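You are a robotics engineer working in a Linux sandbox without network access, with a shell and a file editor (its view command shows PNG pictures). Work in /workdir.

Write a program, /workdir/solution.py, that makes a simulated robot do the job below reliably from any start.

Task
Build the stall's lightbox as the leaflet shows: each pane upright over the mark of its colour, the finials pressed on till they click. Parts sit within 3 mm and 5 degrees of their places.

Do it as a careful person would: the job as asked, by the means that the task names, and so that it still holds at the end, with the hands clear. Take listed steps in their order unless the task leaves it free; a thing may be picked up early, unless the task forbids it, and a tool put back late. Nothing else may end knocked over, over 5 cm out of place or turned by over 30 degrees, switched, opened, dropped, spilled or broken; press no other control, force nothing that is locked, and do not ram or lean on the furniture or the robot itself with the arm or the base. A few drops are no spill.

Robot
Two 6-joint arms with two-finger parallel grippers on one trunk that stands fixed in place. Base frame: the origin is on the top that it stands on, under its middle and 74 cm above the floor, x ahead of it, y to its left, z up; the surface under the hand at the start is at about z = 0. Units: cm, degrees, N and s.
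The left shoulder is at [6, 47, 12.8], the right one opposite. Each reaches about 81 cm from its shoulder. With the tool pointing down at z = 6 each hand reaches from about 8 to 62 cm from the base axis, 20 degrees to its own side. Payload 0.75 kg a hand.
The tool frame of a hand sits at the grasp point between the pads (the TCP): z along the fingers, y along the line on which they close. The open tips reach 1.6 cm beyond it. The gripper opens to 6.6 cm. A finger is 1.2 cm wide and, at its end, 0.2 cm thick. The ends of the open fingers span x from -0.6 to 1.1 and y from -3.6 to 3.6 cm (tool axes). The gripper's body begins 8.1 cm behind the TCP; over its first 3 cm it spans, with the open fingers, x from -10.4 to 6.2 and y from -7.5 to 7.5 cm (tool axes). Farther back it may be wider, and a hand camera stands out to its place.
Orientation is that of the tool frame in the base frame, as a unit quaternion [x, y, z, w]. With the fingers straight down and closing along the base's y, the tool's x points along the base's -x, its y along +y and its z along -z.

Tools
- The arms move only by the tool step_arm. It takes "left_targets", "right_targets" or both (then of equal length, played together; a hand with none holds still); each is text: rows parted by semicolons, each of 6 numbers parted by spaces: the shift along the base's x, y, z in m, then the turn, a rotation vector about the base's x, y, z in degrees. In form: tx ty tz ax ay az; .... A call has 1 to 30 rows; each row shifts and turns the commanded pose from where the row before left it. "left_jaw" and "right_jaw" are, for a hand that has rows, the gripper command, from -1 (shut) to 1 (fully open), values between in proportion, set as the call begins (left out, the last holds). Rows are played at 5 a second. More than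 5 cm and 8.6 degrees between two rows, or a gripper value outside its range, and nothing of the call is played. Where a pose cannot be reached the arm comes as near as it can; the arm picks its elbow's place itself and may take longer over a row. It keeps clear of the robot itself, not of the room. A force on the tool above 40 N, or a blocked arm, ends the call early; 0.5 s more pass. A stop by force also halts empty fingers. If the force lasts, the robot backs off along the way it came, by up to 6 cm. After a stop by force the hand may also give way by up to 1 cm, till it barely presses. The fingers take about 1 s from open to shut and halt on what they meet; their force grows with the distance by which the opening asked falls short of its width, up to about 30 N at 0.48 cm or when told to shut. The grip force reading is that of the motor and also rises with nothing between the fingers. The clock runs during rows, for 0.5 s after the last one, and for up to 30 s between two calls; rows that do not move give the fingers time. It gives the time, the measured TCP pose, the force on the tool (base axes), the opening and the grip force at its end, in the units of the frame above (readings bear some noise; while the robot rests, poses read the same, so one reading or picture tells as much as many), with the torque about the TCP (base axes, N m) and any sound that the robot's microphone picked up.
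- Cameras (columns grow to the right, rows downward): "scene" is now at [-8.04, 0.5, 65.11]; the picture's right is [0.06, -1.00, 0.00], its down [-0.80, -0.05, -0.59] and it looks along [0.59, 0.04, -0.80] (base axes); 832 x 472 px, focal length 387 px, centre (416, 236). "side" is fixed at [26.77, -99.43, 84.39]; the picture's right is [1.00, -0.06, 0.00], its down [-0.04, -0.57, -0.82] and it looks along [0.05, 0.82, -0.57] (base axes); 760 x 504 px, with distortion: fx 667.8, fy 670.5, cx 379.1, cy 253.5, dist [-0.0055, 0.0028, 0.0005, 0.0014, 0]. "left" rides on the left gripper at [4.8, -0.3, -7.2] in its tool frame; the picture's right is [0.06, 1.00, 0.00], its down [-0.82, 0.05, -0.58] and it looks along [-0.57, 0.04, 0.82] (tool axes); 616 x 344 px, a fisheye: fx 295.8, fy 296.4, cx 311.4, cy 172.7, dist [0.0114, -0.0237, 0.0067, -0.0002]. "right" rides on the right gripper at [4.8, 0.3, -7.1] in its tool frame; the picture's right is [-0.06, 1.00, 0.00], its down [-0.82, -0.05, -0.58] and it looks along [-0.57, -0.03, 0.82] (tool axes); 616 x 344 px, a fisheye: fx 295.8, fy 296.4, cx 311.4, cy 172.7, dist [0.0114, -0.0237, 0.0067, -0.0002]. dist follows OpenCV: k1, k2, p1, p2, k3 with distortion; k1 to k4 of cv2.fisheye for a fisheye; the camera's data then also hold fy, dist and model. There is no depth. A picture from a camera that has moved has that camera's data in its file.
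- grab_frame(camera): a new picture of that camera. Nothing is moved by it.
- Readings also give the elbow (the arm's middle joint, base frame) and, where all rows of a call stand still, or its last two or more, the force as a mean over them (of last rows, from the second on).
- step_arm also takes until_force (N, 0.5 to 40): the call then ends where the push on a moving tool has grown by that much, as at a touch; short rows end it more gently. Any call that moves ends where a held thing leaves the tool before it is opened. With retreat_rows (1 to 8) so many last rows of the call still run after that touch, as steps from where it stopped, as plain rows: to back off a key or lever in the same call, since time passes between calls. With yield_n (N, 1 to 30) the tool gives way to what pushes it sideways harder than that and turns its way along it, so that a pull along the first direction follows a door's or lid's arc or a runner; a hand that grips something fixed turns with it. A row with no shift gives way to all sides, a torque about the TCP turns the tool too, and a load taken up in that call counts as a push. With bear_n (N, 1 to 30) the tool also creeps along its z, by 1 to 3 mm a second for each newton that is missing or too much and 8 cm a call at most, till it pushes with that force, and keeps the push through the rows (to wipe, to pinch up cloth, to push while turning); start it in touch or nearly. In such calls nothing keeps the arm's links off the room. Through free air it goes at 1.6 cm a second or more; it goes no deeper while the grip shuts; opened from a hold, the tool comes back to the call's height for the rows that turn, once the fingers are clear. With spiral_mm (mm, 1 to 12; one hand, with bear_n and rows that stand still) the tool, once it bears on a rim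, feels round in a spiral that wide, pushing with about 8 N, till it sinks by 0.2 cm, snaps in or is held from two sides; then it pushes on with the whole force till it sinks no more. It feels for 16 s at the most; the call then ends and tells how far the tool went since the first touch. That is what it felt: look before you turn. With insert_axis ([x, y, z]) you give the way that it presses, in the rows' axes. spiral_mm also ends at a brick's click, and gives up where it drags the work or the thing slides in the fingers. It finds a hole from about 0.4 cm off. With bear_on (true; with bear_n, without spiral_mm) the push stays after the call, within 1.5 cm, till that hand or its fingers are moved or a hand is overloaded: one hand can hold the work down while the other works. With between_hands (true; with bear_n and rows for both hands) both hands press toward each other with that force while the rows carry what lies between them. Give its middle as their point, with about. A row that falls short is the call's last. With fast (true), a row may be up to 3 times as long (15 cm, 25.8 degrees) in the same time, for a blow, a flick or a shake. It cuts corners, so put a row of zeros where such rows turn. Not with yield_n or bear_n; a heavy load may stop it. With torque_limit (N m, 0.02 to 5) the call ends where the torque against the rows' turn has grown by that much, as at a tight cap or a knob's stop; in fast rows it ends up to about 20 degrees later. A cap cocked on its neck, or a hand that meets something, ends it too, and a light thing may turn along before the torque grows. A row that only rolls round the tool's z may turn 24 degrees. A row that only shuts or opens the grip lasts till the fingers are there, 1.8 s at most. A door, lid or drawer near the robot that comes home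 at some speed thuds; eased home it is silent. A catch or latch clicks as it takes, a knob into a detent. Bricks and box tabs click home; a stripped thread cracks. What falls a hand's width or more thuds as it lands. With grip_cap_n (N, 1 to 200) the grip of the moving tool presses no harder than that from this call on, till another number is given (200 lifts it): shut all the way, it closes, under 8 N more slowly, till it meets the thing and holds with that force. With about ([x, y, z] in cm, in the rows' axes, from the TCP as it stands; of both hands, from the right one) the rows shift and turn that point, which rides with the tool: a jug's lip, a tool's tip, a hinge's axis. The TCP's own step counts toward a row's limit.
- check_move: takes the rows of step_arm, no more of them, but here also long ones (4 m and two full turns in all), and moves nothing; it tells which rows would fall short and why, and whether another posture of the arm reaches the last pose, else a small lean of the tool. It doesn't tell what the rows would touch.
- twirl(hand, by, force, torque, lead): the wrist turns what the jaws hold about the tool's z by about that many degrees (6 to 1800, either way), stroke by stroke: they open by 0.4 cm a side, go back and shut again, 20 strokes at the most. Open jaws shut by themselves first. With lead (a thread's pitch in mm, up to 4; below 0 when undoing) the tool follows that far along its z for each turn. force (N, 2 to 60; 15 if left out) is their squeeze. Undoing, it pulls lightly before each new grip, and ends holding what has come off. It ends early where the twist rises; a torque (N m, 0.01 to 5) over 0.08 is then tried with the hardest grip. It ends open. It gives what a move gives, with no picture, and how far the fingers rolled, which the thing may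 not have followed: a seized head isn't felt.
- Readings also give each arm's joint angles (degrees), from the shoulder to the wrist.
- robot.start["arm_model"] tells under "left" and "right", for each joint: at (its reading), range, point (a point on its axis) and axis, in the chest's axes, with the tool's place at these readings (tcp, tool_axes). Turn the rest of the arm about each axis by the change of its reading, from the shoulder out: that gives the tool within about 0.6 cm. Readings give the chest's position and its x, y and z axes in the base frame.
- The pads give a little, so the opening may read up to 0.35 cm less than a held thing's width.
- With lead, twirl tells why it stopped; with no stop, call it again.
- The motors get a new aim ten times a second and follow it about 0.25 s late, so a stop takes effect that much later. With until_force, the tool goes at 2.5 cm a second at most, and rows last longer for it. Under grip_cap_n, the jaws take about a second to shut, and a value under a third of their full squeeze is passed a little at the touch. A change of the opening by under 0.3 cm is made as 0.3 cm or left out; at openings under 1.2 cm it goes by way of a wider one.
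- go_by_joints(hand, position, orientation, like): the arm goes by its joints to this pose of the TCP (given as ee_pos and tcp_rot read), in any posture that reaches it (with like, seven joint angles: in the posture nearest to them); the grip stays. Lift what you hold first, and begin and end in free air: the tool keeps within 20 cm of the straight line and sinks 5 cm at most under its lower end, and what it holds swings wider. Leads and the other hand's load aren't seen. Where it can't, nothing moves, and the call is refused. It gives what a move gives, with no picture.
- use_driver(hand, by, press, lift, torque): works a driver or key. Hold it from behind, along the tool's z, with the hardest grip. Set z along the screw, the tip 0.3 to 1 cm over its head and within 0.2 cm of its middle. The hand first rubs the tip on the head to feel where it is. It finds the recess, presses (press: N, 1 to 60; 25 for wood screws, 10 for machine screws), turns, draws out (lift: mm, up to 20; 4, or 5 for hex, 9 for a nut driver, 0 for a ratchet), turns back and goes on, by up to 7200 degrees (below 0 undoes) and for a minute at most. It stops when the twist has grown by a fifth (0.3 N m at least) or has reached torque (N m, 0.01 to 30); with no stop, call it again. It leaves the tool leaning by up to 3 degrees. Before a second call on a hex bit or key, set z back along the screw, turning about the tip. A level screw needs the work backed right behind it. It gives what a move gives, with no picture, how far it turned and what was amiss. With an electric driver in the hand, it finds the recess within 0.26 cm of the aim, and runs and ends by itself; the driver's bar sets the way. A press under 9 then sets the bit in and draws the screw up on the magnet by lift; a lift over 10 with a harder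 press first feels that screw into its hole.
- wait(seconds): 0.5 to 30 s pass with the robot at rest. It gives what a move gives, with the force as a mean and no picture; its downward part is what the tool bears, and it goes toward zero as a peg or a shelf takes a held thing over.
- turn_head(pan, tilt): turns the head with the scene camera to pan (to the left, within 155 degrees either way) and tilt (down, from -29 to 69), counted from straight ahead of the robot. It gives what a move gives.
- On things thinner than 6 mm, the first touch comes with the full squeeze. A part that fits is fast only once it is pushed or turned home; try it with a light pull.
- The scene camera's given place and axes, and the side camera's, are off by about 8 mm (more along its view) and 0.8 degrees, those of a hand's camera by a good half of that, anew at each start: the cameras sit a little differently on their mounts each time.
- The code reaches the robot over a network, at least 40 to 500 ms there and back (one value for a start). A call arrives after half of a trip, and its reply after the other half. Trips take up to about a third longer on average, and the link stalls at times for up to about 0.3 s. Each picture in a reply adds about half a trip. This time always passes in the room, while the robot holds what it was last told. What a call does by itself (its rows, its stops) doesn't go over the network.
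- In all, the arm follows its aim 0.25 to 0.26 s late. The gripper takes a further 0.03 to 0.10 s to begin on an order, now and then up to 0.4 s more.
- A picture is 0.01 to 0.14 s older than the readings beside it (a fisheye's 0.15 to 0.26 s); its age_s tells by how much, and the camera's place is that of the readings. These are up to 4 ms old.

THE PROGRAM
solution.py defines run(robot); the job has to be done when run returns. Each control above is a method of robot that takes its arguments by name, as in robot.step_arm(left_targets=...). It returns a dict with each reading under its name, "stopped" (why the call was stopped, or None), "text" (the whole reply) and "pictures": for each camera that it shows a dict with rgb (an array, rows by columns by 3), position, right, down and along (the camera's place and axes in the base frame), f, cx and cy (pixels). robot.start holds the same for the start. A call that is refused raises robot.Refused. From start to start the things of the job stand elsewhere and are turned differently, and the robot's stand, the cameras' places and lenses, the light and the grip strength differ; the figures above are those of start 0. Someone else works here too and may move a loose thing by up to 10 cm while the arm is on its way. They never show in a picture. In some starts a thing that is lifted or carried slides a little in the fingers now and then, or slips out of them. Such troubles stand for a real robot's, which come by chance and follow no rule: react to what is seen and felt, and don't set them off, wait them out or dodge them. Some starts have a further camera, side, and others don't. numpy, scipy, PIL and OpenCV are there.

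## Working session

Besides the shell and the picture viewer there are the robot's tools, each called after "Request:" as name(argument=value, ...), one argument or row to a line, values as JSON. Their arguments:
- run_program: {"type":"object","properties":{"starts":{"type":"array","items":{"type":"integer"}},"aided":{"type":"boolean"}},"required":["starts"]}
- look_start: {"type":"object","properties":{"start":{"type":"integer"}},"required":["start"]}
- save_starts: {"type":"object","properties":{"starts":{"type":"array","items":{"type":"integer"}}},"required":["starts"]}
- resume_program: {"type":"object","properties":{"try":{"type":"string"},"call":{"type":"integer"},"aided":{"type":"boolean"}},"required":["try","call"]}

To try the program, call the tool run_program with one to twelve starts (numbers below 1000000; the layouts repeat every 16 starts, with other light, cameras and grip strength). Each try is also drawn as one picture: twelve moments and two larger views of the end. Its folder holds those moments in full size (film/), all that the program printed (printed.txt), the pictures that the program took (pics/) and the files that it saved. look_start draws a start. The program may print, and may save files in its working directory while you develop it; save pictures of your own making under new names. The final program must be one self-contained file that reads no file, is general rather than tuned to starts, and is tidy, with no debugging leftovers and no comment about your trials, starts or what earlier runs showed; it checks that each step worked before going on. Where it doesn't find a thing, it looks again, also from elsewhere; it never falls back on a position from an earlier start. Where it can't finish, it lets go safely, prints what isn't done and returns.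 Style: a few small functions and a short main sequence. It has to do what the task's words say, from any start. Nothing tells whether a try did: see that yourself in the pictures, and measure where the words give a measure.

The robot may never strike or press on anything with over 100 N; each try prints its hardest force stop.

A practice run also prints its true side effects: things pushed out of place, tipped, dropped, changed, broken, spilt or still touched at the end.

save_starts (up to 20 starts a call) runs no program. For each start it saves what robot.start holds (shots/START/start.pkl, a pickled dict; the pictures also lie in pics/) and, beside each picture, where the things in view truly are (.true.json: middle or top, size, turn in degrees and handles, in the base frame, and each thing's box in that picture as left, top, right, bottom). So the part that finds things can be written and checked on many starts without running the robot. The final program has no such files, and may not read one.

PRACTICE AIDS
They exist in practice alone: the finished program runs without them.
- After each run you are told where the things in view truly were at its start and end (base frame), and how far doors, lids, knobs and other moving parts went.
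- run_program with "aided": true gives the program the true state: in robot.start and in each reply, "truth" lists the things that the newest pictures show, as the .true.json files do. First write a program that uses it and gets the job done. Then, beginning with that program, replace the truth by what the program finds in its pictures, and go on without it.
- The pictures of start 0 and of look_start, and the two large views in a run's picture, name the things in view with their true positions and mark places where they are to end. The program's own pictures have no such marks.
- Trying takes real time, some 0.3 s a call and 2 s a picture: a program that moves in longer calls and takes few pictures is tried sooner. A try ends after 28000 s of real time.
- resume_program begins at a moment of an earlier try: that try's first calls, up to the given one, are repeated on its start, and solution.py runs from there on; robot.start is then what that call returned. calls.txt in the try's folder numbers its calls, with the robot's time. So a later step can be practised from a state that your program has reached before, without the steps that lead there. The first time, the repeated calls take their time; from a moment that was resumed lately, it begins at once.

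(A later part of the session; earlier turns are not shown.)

```bash
cd /workdir && ls runs | tail -8 && cut -c1-210 runs/030_start48/printed.txt | head -120
```

```text
029_start40
029_start41
030_start48
030_start49
030_start50
030_start52
030_start56
030_start57
('yellow', 'pink', 'green', 'orange') t=53
   found roof None 1.11 roof true [-4.4 31.   3.5] yaw 78 tilt 0 | est-true [ 0.12 -0.18  0.01] yaw 167.6 tilt 0.2
   found pane pink 0.81 pink pane true [  9.7 -19.    7.1] yaw -90 tilt 2 | est-true [ 0.02  0.13 -0.04] yaw -0.1 tilt 0.7
   found pane yellow 0.86 yellow pane true [ -1.8 -19.    7.1] yaw -90 tilt 2 | est-true [ 0.38  0.11 -0.08] yaw -179.5 tilt 1.4
   found pane orange 0.78 orange pane true [ -1.8 -32.5   7.1] yaw -90 tilt 2 | est-true [ 0.35 -0.07 -0.07] yaw 178.7 tilt 4.2
   found pane green 0.84 green pane true [  9.7 -32.5   7.1] yaw -90 tilt 2 | est-true [ 0.27  0.11 -0.05] yaw -0.9 tilt 4.0
   found post None 0.94 post true [ 8.5 33.   9. ] yaw 180 tilt 0 | est-true [ 0.58  0.04 -0.15] yaw 4.3 tilt 3.3
   found post None 0.86 post true [ 8.5 27.   9. ] yaw 90 tilt 0 | est-true [ 0.38  0.02 -0.16] yaw 14.0 tilt 1.3
   found post None 0.82 post true [ 8.5 21.   9. ] yaw 180 tilt 0 | est-true [ 0.09 -0.11 -0.13] yaw 1.0 tilt 0.2
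   found post None 0.72 post true [ 8.5 15.   9. ] yaw 90 tilt 0 | est-true [ 0.16 -0.19 -0.14] yaw 179.6 tilt 0.1
   found post None 0.86 post true [ 8.5 15.   9. ] yaw 90 tilt 0 | est-true [ 0.11 -0.17 -0.13] yaw 179.8 tilt 0.1
   found finial None 1.13 finial true [-14.4   7.6   1.6] yaw 58 tilt 89 | est-true [ 0.09 -0.14  0.04] yaw 139.0 tilt 90.3
   found finial None 1.12 finial true [ -6.4 -11.    1.6] yaw 132 tilt 89 | est-true [0.13 0.14 0.07] yaw 108.5 tilt 89.8
   found finial None 1.00 finial true [ -8.  -23.8   1.6] yaw 16 tilt 89 | est-true [ 0.02 -0.03  0.04] yaw 77.5 tilt 91.0
   found finial None 0.94 finial true [ -6.8 -29.1   1.6] yaw -136 tilt 89 | est-true [ 0.03  0.05 -0.01] yaw 69.6 tilt 89.3
   found candle None 0.82 candle true [-11.9 -15.4   4.2] yaw -102 tilt 0 | est-true [ 0.18 -0.05 -0.2 ] yaw -3.1 tilt 1.0
   grooves 3 post true [ 8.5 33.   9. ] yaw 180 tilt 0 | est-true [ 0.08  0.04 -0.16] yaw -179.5 tilt 0.1
   grooves 0 post true [ 8.5 27.   9. ] yaw 90 tilt 0 | est-true [ 0.17  0.02 -0.22] yaw 85.5 tilt 0.1
   grooves 1 post true [ 8.5 21.   9. ] yaw 180 tilt 0 | est-true [ 0.16  0.06 -0.2 ] yaw 173.3 tilt 1.0
   grooves 1 post true [ 8.5 15.   9. ] yaw 90 tilt 0 | est-true [-0.02 -0.14 -0.11] yaw 86.3 tilt 0.3
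JOB #57 candle [-11.67 -15.48   0.65] right    cost 1.6 z 3.2 tilt +10 az 80 early 0 t=147 cpu 2
 [1] #60 seize candle true [-11.9 -15.4   4.2] yaw -102 tilt 0 | est-true [ 0.22 -0.14 -0.23] yaw -3.3 tilt 0.3 fit 0.79/57 moved [-0.08  0.04 -0.04  0.78  0.75 -0.34]
 [2] #73 measure_load candle true [ 0.  -0.3  9.3] yaw -39 tilt 2 | est-true [0.01 0.01 0.03] yaw 61.5 tilt 2.5 fit 0.70/139 moved [ 0.03  0.07 -0.03  1.29 -0.23  1.56]
 [3] #81 measure_load candle true [ 0.  -0.1  8.6] yaw -41 tilt 1 | est-true [-0.05 -0.05  0.03] yaw 62.1 tilt 0.5 fit 0.70/148 moved [ 0.05  0.03 -0.    0.7  -0.38  2.35]
 [4] #91 measure_load candle true [0.  0.1 7.2] yaw -43 tilt 0 | est-true [ 0.01 -0.02 -0.1 ] yaw 57.8 tilt 0.1 fit 0.80/128 moved [ 0.04  0.02 -0.13  0.94 -0.42  0.16]
 [5] #100 put_in candle true [0.  0.1 7.2] yaw -41 tilt 0 | est-true [ 0.01  0.02 -0.09] yaw 60.8 tilt 0.6 fit 0.92/165 moved [ 0.06  0.06 -0.04  0.78 -0.8   0.85]
DONE candle [ 0.02  0.09 -0.14 -0.53 -0.16  0.82] (array([0. , 0.1, 7.2]), -41.0, 0) t=250
JOB #100 post [ 8.51 14.83  0.84] left    cost 3.3 z 8.9 tilt +50 az -0 early 0 t=250 cpu 0
 [6] #103 seize post true [ 8.5 15.   9. ] yaw 90 tilt 0 | est-true [ 0.3  -0.04 -0.11] yaw 86.4 tilt 0.4 fit 0.90/66 moved [-0.14  0.04 -0.01  0.13 -0.25  0.44]
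 [7] #117 measure_load post true [ 5.  -5.3 13.1] yaw 91 tilt 2 | est-true [0.02 0.02 0.04] yaw 91.0 tilt 2.5 fit 0.76/230 moved [ 0.04  0.11 -0.11  0.64 -0.33  0.02]
 [8] #125 measure_load post true [ 5.4 -5.5 12.4] yaw 90 tilt 0 | est-true [-0.05  0.09  0.15] yaw 90.0 tilt 0.1 fit 0.69/209 moved [ 0.02  0.05 -0.08 -0.1  -0.31 -0.05]
 [9] #134 measure_load post true [ 5.5 -5.5 11. ] yaw 90 tilt 0 | est-true [-0.03  0.08  0.01] yaw 89.6 tilt 0.3 fit 0.69/206 moved [ 0.01  0.04 -0.07  0.01 -0.28 -0.24]
 [10] #143 put_in post true [ 5.5 -5.5 10.3] yaw 90 tilt 0 | est-true [-0.    0.08 -0.02] yaw 90.0 tilt 0.1 fit 0.84/228 moved [ 0.03  0.04 -0.07  0.14 -0.09 -0.02]
DONE post [ 0.05  0.03 -0.07  0.04 -0.04 -0.01] (array([ 5.5, -5.5, 10.3]), 90.0, 0) t=339
JOB #143 post [ 8.56 33.04  0.79] left    cost 2.2 z 7.4 tilt -30 az -90 early 0 t=339 cpu 0
 [11] #146 seize post true [ 8.5 33.   9. ] yaw 180 tilt 0 | est-true [-0.04 -0.07 -0.3 ] yaw -179.9 tilt 0.5 fit 0.81/130 moved [-0.02  0.02 -0.14 -0.44  0.   -0.15]
 [12] #157 measure_load post true [ 5.   5.8 13.3] yaw 179 tilt 2 | est-true [-0.1  -0.05  0.01] yaw 179.6 tilt 1.7 fit 0.64/178 moved [-0.03 -0.02 -0.02  0.85 -0.31 -0.16]
 [13] #166 measure_load post true [ 5.5  5.4 12.4] yaw 180 tilt 0 | est-true [-0.11 -0.07 -0.12] yaw 179.7 tilt 0.4 fit 0.62/179 moved [-0.05 -0.02 -0.13 -0.17  0.11 -0.32]
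 [14] #173 measure_load post true [ 5.4  5.6 11.3] yaw 180 tilt 0 | est-true [-0.01 -0.1   0.02] yaw 179.9 tilt 0.5 fit 0.66/165 moved [-0.04 -0.01 -0.11  0.14  0.08 -0.31]
 [15] #182 put_in post true [ 5.5  5.5 10.3] yaw -180 tilt 0 | est-true [-0.08 -0.02 -0.01] yaw 179.6 tilt 0.2 fit 0.82/281 moved [-0.04 -0.   -0.02 -0.05  0.02 -0.32]
DONE post [-0.01  0.01 -0.06 -0.15 -0.13 -0.4 ] (array([ 5.5,  5.5, 10.3]), -180.0, 0) t=418
JOB #182 post [ 8.78 21.13  0.75] left    cost 2.6 z 9.4 tilt -20 az -90 early 0 t=418 cpu 0
 [16] #185 seize post true [ 8.5 21.   9. ] yaw -180 tilt 0 | est-true [ 0.09  0.16 -0.23] yaw 178.9 tilt 0.2 fit 0.77/96 moved [-0.18 -0.01 -0.03 -0.34  0.86  5.73]
 [17] #200 measure_load post true [-5.7 -5.  13.3] yaw 0 tilt 2 | est-true [0.04 0.1  0.03] yaw 0.0 tilt 1.7 fit 0.67/230 moved [ 0.05 -0.01 -0.02 -0.08 -0.55 -0.14]
 [18] #208 measure_load post true [-5.5 -5.5 12.4] yaw 0 tilt 0 | est-true [ 0.08  0.06 -0.06] yaw -0.3 tilt 0.2 fit 0.61/210 moved [-0.02  0.04 -0.07 -0.05  0.09 -0.02]
 [19] #218 measure_load post true [-5.6 -5.5 11.1] yaw 0 tilt 0 | est-true [ 0.07  0.1  -0.02] yaw -0.2 tilt 0.5 fit 0.62/203 moved [-0.02  0.15 -0.08  0.45 -0.26  0.04]
 [20] #227 put_in post true [-5.5 -5.5 10.3] yaw 0 tilt 0 | est-true [0.07 0.01 0.01] yaw -0.1 tilt 0.1 fit 0.88/312 moved [ 0.02 -0.01 -0.03  0.13 -0.07 -0.09]
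DONE post [ 0.02 -0.05 -0.04 -0.05 -0.03 -0.13] (array([-5.5, -5.5, 10.3]), 0.0, 0) t=528
JOB #227 post [ 8.66 27.01  0.73] left    cost 2.1 z 9.3 tilt -0 az 90 early 0 t=528 cpu 0
 [21] #229 seize post true [ 8.5 27.   9. ] yaw 90 tilt 0 | est-true [ 0.03 -0.13 -0.21] yaw 89.8 tilt 0.5 fit 0.60/61 moved [ 0.02 -0.09  0.01 -0.47 -0.02  2.95]
 [22] #241 measure_load post true [-5.8  5.3 12. ] yaw -91 tilt 1 | est-true [0.07 0.01 0.08] yaw -90.2 tilt 0.9 fit 0.71/239 moved [-0.07  0.01 -0.24  0.23  0.66  0.13]
Setback: the post has shifted in the fingers.
   in put_in/put_in/insert/enter #241 [('left', 1.69, 'post'), ('right', 6.61, 'None')]
JOB #243 post [-5.8   5.51  5.15] left   held cost 0.5 z 10.8 tilt -1 az 43 early 0 t=566 cpu 0
Setback: the right arm cannot get clear.
   in put_in/put_in/carry/make_way/park #243 [('left', 1.69, 'post'), ('right', 6.61, 'None')]
JOB #244 post [-5.77  5.47  5.22] left   held cost 0.5 z 10.8 tilt -1 az 43 early 0 t=569 cpu 0
Setback: the right arm cannot get clear.
   in put_in/put_in/carry/make_way/park #244 [('left', 1.69, 'post'), ('right', 6.61, 'None')]
JOB #245 post [-5.77  5.45  5.3 ] left   held cost 0.5 z 10.8 tilt -1 az 43 early 0 t=572 cpu 0
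 [23] #254 measure_load post true [-5.6  5.6 13.4] yaw -91 tilt 2 | est-true [ 0.05 -0.07  0.11] yaw -90.2 tilt 2.1 fit 0.72/228 moved [ 0.04 -0.04  0.01  0.43 -0.21 -0.18]
 [24] #260 measure_load post true [-5.5  5.5 12.4] yaw -90 tilt 1 | est-true [ 0.08 -0.02  0.01] yaw -89.6 tilt 0.3 fit 0.67/218 moved [ 0.01  0.01 -0.05  0.21 -0.02  0.  ]
 [25] #269 measure_load post true [-5.6  5.5 11.1] yaw -90 tilt 0 | est-true [ 0.1  -0.01  0.09] yaw -89.5 tilt 0.1 fit 0.72/228 moved [ 0.05  0.05 -0.03  0.32 -0.06  0.2 ]
 [26] #278 put_in post true [-5.5  5.5 10.3] yaw -90 tilt 0 | est-true [ 0.07 -0.07  0.01] yaw -90.0 tilt 0.5 fit 0.84/251 moved [-0.03 -0.02 -0.02 -0.11  0.35 -0.01]
DONE post [-0.04 -0.06 -0.04 -0.3   0.38  0.02] (array([-5.5,  5.5, 10.3]), -90.0, 0) t=639
JOB #278 green pane [ 10.4  -32.48   0.82] right    cost 2.4 z 11.3 tilt +30 az 90 early 0 t=639 cpu 2
 [27] #282 seize green pane true [  9.7 -32.5   7.1] yaw -90 tilt 2 | est-true [ 0.6   0.12 -0.05] yaw -0.1 tilt 3.9 fit 0.98/95 moved [-0.02  0.06  0.   -0.06  0.1  -0.12]
 [28] #293 measure_load green pane true [-5.2  0.3 23. ] yaw -90 tilt 2 | est-true [ 0.13 -0.13  0.03] yaw -0.5 tilt 1.9 fit 0.95/221 moved [ 0.05 -0.08 -0.21  0.94  0.98 -0.41]
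Setback: the green pane has shifted in the fingers.
   in put_in/put_in/insert/enter #293 [('left', 6.61, 'None'), ('right', 0.31, 'green pane')]
JOB #296 green pane [-4.99  0.17 19.18] right   held cost 1.3 z 13.2 tilt +30 az 89 early 0 t=701 cpu 1
 [29] #303 measure_load green pane true [-5.1  0.2 24.4] yaw -91 tilt 3 | est-true [ 0.11 -0.13  0.  ] yaw -1.1 tilt 2.9 fit 0.95/221 moved [ 0.14 -0.08 -0.06  0.02 -0.81 -0.32]
 [30] #309 measure_load green pane true [-5.6 -0.2 23.4] yaw -89 tilt 0 | est-true [ 0.08 -0.1   0.02] yaw 0.4 tilt 0.1 fit 0.92/221 moved [ 0.16 -0.02 -0.1   0.38 -0.06  0.23]
 [31] #317 measure_load green pane true [-5.7  0.  22.2] yaw -90 tilt 0 | est-true [ 0.17 -0.12 -0.06] yaw -0.1 tilt 0.5 fit 0.93/213 moved [ 0.01 -0.06 -0.06 -0.08  0.14 -0.13]
 [32] #327 insert green pane true [-5.6  0.1 15.1] yaw -89 tilt 0 | est-true [0.1  0.04 0.02] yaw 0.4 tilt 0.9 fit 0.83/118 moved [ 0.08  0.03 -0.1  -0.87 -0.88  0.26]
   splay 0.50
 [33] #340 measure_load green pane true [-5.5  0.2 25.8] yaw -90 tilt 0 | est-true [ 0.13 -0.11 -0.02] yaw 0.0 tilt 0.2 fit 0.93/209 moved [ 0.15 -0.04 -0.12  0.39  0.07 -0.04]
 [34] #346 measure_load green pane true [-5.6  0.  23.5] yaw -90 tilt 1 | est-true [ 0.11 -0.06 -0.03] yaw -0.0 tilt 0.8 fit 0.93/227 moved [ 0.    0.05 -0.02  0.12 -0.11 -0.04]
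 [35] #354 measure_load green pane true [-5.6 -0.1 22.1] yaw -89 tilt 0 | est-true [ 0.14 -0.04 -0.02] yaw 0.3 tilt 0.5 fit 0.93/215 moved [ 0.01 -0.02  0.    0.19 -0.05 -0.06]
 [36] #364 insert green pane true [-5.6  0.1 15.1] yaw -90 tilt 0 | est-true [0.06 0.09 0.05] yaw 0.2 tilt 0.9 fit 0.79/118 moved [ 0.16  0.09 -0.08 -0.41 -0.76  0.42]
   splay 0.49
 [37] #377 measure_load green pane true [-5.5  0.2 25.7] yaw -90 tilt 0 | est-true [ 0.17 -0.12 -0.03] yaw 0.1 tilt 0.2 fit 0.95/209 moved [ 0.16  0.02 -0.16  0.68 -0.12  0.03]
 [38] #385 measure_load green pane true [-5.7  0.  23.2] yaw -90 tilt 0 | est-true [ 0.14 -0.15 -0.01] yaw -0.1 tilt 0.3 fit 0.95/242 moved [ 0.09  0.05 -0.08  0.21 -0.05 -0.08]
 [39] #393 measure_load green pane true [-5.6  0.  22. ] yaw -89 tilt 0 | est-true [ 0.04 -0.07  0.03] yaw 0.4 tilt 0.4 fit 0.95/221 moved [-0.03 -0.03 -0.03  0.13 -0.3   0.29]
 [40] #403 insert green pane true [-5.5  0.1 15.1] yaw -90 tilt 0 | est-true [0.02 0.01 0.06] yaw 0.1 tilt 0.5 fit 0.76/105 moved [ 0.16  0.   -0.   -0.49 -0.54  0.35]
   splay 0.34
 [41] #414 put_in green pane true [-5.6  0.1 10.1] yaw -90 tilt 0 | est-true [ 0.12  0.1  -0.01] yaw 0.4 tilt 0.2 fit 0.85/93 moved [-0.22  0.26  0.02 -0.72  0.68 -2.61]
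DONE green pane [-0.    0.19 -0.06 -0.11 -0.21  0.44] (array([-5.6,  0.1, 10.1]), -90.0, 0) t=938
JOB #414 orange pane [ -1.08 -32.85   0.79] right    cost 3.1 z 11.7 tilt -40 az -0 early 1 t=938 cpu 2
 [42] #417 seize orange pane true [ -1.8 -32.5   7.1] yaw -90 tilt 2 | est-true [ 0.61 -0.23 -0.16] yaw 179.4 tilt 4.2 fit 0.45/30 moved [-0.03 -0.31 -0.07  0.11 -0.13  0.99]
 [43] #430 measure_load orange pane true [ 0.3 -5.4 25.7] yaw -179 tilt 2 | est-true [ 0.25 -0.12 -0.05] yaw 91.2 tilt 1.5 fit 0.98/193 moved [ 0.07 -0.18 -0.1   0.52  0.2   0.26]
 [44] #439 measure_load orange pane true [-0.1 -5.5 23.4] yaw -180 tilt 0 | est-true [ 0.22 -0.06  0.  ] yaw 90.7 tilt 0.4 fit 0.93/210 moved [ 0.04  0.07 -0.    0.19 -0.08 -0.03]
 [45] #447 measure_load orange pane true [-0.1 -5.5 22. ] yaw 180 tilt 1 | est-true [ 0.11 -0.11  0.03] yaw 89.9 tilt 0.2 fit 0.86/201 moved [ 0.08  0.04 -0.08  0.13 -0.54 -0.15]
 [46] #457 insert orange pane true [-0.2 -5.5 15. ] yaw 179 tilt 0 | est-true [0.13 0.07 0.02] yaw 89.8 tilt 0.6 fit 0.78/65 moved [-0.03 -0.11 -0.04 -0.61  0.17  0.16]
   splay 0.24
 [47] #467 put_in orange pane true [ 0.  -5.5 10.1] yaw 180 tilt 0 | est-true [0.08 0.06 0.02] yaw 90.3 tilt 0.5 fit 0.75/48 moved [ 0.    0.05 -0.02 -0.48  0.07 -0.61]
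DONE orange pane [ 0.09 -0.04 -0.03 -0.52 -0.1   0.31] (array([ 0. , -5.5, 10.1]), 180.0, 0) t=1065
JOB #467 yellow pane [ -1.27 -18.85   0.78] right    cost 3.7 z 11.2 tilt +50 az 90 early 1 t=1065 cpu 1
 [48] #469 seize yellow pane true [ -1.8 -19.    7.1] yaw -90 tilt 2 | est-true [-0.01  0.   -0.11] yaw 179.8 tilt 2.0 fit 0.95/88 moved [-0.64 -0.07  0.    0.03  3.29 -1.17]
 [49] #481 measure_load yellow pane true [ 5.9 -0.1 24.3] yaw -90 tilt 3 | est-true [-0.06 -0.1  -0.01] yaw -179.8 tilt 2.6 fit 0.91/215 moved [-0.04 -0.14  0.05  0.26 -0.21  0.58]
 [50] #490 measure_load yellow pane true [ 5.8  0.  23.1] yaw -94 tilt 1 | est-true [-0.11 -0.18 -0.02] yaw 176.6 tilt 0.4 fit 0.93/235 moved [-0.13 -0.03  0.04  0.52  0.11 -0.31]
 [51] #500 measure_load yellow pane true [ 5.9  0.3 23.3] yaw -93 tilt 0 | est-true [-0.11 -0.2   0.08] yaw 177.6 tilt 0.9 fit 0.94/210 moved [-0.03 -0.05  0.04 -0.09 -0.15  0.1 ]
 [52] #509 measure_load yellow pane true [ 5.9  0.3 23.2] yaw -93 tilt 0 | est-true [-0.21 -0.22  0.06] yaw 177.2 tilt 1.0 fit 0.93/212 moved [-0.07 -0.13  0.04 -0.08 -0.35 -0.02]
 [53] #518 measure_load yellow pane true [ 5.8  0.1 23.4] yaw -93 tilt 1 | est-true [-0.08 -0.06 -0.02] yaw 176.9 tilt 0.6 fit 0.94/228 moved [-0.02  0.11 -0.03 -0.13 -0.07 -0.33]
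 [54] #527 measure_load yellow pane true [ 5.5  0.1 22.3] yaw -90 tilt 0 | est-true [-0.1  -0.15 -0.04] yaw -179.9 tilt 0.3 fit 0.91/222 moved [-0.03  0.   -0.01 -0.08 -0.11 -0.19]
 [55] #538 insert yellow pane true [ 5.5  0.1 14.9] yaw -90 tilt 0 | est-true [-0.19 -0.   -0.05] yaw -179.9 tilt 0.6 fit 0.84/73 moved [-0.14  0.01 -0.18 -0.51  0.47  0.01]
   splay 0.18
 [56] #549 put_in yellow pane true [ 5.5  0.  10.1] yaw -90 tilt 0 | est-true [-0.01 -0.03 -0.1 ] yaw -179.8 tilt 0.7 fit 0.79/41 moved [ 0.01 -0.   -0.08  0.49  0.13  1.22]
DONE yellow pane [ 0.11 -0.05 -0.15 -0.21 -0.65  0.17] (array([ 5.5,  0. , 10.1]), -90.0, 0) t=1258
JOB #549 pink pane [  9.65 -18.87   0.81] left giver   cost 4.3 z 11.4 tilt +20 az -0 early 0 t=1258 cpu 2
 [57] #552 seize pink pane true [  9.7 -19.    7.1] yaw -90 tilt 2 | est-true [ 0.01  0.11 -0.12] yaw 0.3 tilt 2.4 fit 0.89/59 moved [-0.32 -0.08 -0.06 -0.08  1.73 -0.02]
 [58] #563 seize pink pane true [-15.9  11.8  20. ] yaw -89 tilt 3 | est-true [ 0.14 -0.5   0.37] yaw 0.7 tilt 0.7 fit 0.98/105 moved [ 0.12 -0.2  -0.08 -0.65 -0.52  0.09]
 [59] #577 measure_load pink pane true [-1.1  5.2 24.5] yaw 0 tilt 2 | est-true [0.1  0.1  0.07] yaw 90.2 tilt 1.6 fit 0.94/247 moved [ 0.21 -0.    0.07 -0.52 -0.48 -0.29]
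Setback: the pink pane has shifted in the fingers.
   in put_in/put_in/insert/enter #577 [('left', 0.31, 'pink pane'), ('right', 6.55, 'None')]
JOB #579 pink pane [-0.75  5.19 19.46] right giver  held cost 7.7 z 11.0 tilt +80 az -0 early 3 t=1346 cpu 1
   #582 t=1363 stopped in row 15 (left hand): the held thing left the tool; the commanded pose is now the measured one ['heard: thud', 'stopped in row 15 (left hand): the held thing left the tool; the commanded
Setback: the left arm was stopped: stopped in row 15 (left hand): the held thing left the tool; the commanded pose is now the measured one.
   in fetch/carry/travel/follow/play #582 [('left', 0.0, 'pink pane'), ('right', 6.55, 'None')]
   #583 t=1365  ['heard: thud']
```

```bash
cd /workdir && for d in runs/030_*; do echo $d $(stat -c '%y' $(ls -tr $d/*.pkl | head -1) | cut -c12-19) $(stat -c '%y' $(ls -tr $d/*.pkl | tail -1) | cut -c12-19) $(stat -c '%y' $d/printed.txt | cut -c12-19) $(stat -c '%y' $d/film.png | cut -c12-19) calls $(wc -l < $d/calls.txt) pics $(ls $d/pics/*.png | wc -l) grabs $(grep -c grab_frame $d/calls.txt); done; head -30 runs/030_start49/calls.txt | cut -c1-200; tail -5 runs/030_start49/printed.txt | cut -c1-200;  tail -5 runs/030_start56/printed.txt | cut -c1-200
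```

```text
runs/030_start48 13:59:21 14:49:20 14:49:25 00:00:00 calls 884 pics 299 grabs 295
runs/030_start49 13:58:59 14:41:35 14:41:35 00:00:00 calls 710 pics 213 grabs 209
runs/030_start50 13:58:51 14:48:53 14:48:57 00:00:00 calls 864 pics 270 grabs 266
runs/030_start52 13:59:04 14:44:09 14:44:04 00:00:00 calls 839 pics 275 grabs 271
runs/030_start56 13:58:54 14:11:02 14:11:28 00:00:00 calls 282 pics 101 grabs 97
runs/030_start57 13:58:53 14:43:43 14:43:53 00:00:00 calls 777 pics 248 grabs 244
1 3.5 s step_arm
2 7.1 s step_arm
3 8.4 s turn_head
4 8.7 s grab_frame
5 12.6 s step_arm
6 12.9 s grab_frame
7 16.0 s step_arm
8 16.3 s grab_frame
9 19.1 s step_arm
10 19.5 s grab_frame
11 22.4 s step_arm
12 22.7 s grab_frame
13 27.9 s step_arm
14 31.6 s step_arm
15 31.9 s grab_frame
16 34.9 s step_arm
17 35.2 s grab_frame
18 37.8 s step_arm
19 38.1 s grab_frame
20 42.4 s step_arm
21 42.6 s grab_frame
22 48.9 s step_arm
23 55.8 s step_arm
24 58.8 s step_arm
25 59.1 s grab_frame
26 62.0 s step_arm
27 62.2 s grab_frame
28 64.9 s step_arm
29 65.2 s grab_frame
30 67.8 s step_arm
 [75] #697 put_in finial true [ 5.5 -5.5 18.7] yaw -166 tilt 0 | est-true [ 0.37 -0.03 -0.15] yaw 110.3 tilt 1.2 fit 0.59/48 moved [ 0.06 -0.06 -0.03 -0.13  1.11  0.32]
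 [76] #699 press finial true [ 5.5 -5.5 18.7] yaw -166 tilt 0 | est-true [ 0.11  0.21 -0.13] yaw 111.0 tilt 1.2 fit 0.81/21 moved [-0.05  0.08  0.   -0.37 -0.02  0.34]
   #707 t=1550  ['heard: snap']
   pressed right [-1.1 -2.  15.4] 1
DONE finial [ 0.14  0.15 -0.03 -0.53  1.13  1.05] (array([ 5.5, -5.5, 18.6]), -165.0, 0) t=1556
   #251 t=478 stopped in row 17 (left hand): the held thing left the tool; the commanded pose is now the measured one ['stopped in row 17 (left hand): the held thing left the tool; the commanded pose 
Setback: the left arm was stopped: stopped in row 17 (left hand): the held thing left the tool; the commanded pose is now the measured one.
   in put_in/put_in/carry/travel/follow/play #251 [('left', 0.0, 'post'), ('right', 6.6, 'None')]
   found post None 0.96 post true [10.5  8.1  1.7] yaw 55 tilt 90 | est-true [ 0.13 -0.06  0.05] yaw 154.1 tilt 90.9
   grooves 3 post true [10.5  8.1  1.7] yaw 55 tilt 90 | est-true [-0.11 -0.08  0.17] yaw -119.7 tilt 89.8
```

```bash
cd /workdir && dmesg 2>/dev/null | grep -i -E "oom|killed" | tail -8; free -m; ls runs/030_start49/k* | tail -3; ls runs/030_start56/k* | tail -3;  ls runs/030_start52/k* | tail -3; ls runs/030_start49 | grep -v -E '^(k|s|v)[0-9]'
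```

```text
               total        used        free      shared  buff/cache   available
Mem:            3984         287        3790          13          62        3697
Swap:              0           0           0
runs/030_start49/k017_step_c589.pkl
runs/030_start49/k018_step_c666.pkl
runs/030_start49/k019_step_c710.pkl
runs/030_start56/k010_step_c243.pkl
runs/030_start56/k011_step_c255.pkl
runs/030_start56/k012_tour_c275.pkl
runs/030_start52/k036_tour_c769.pkl
runs/030_start52/k037_tour_c771.pkl
runs/030_start52/k038_step_c839.pkl
calls.txt
film
film.png
pics
printed.txt
solution.py
```

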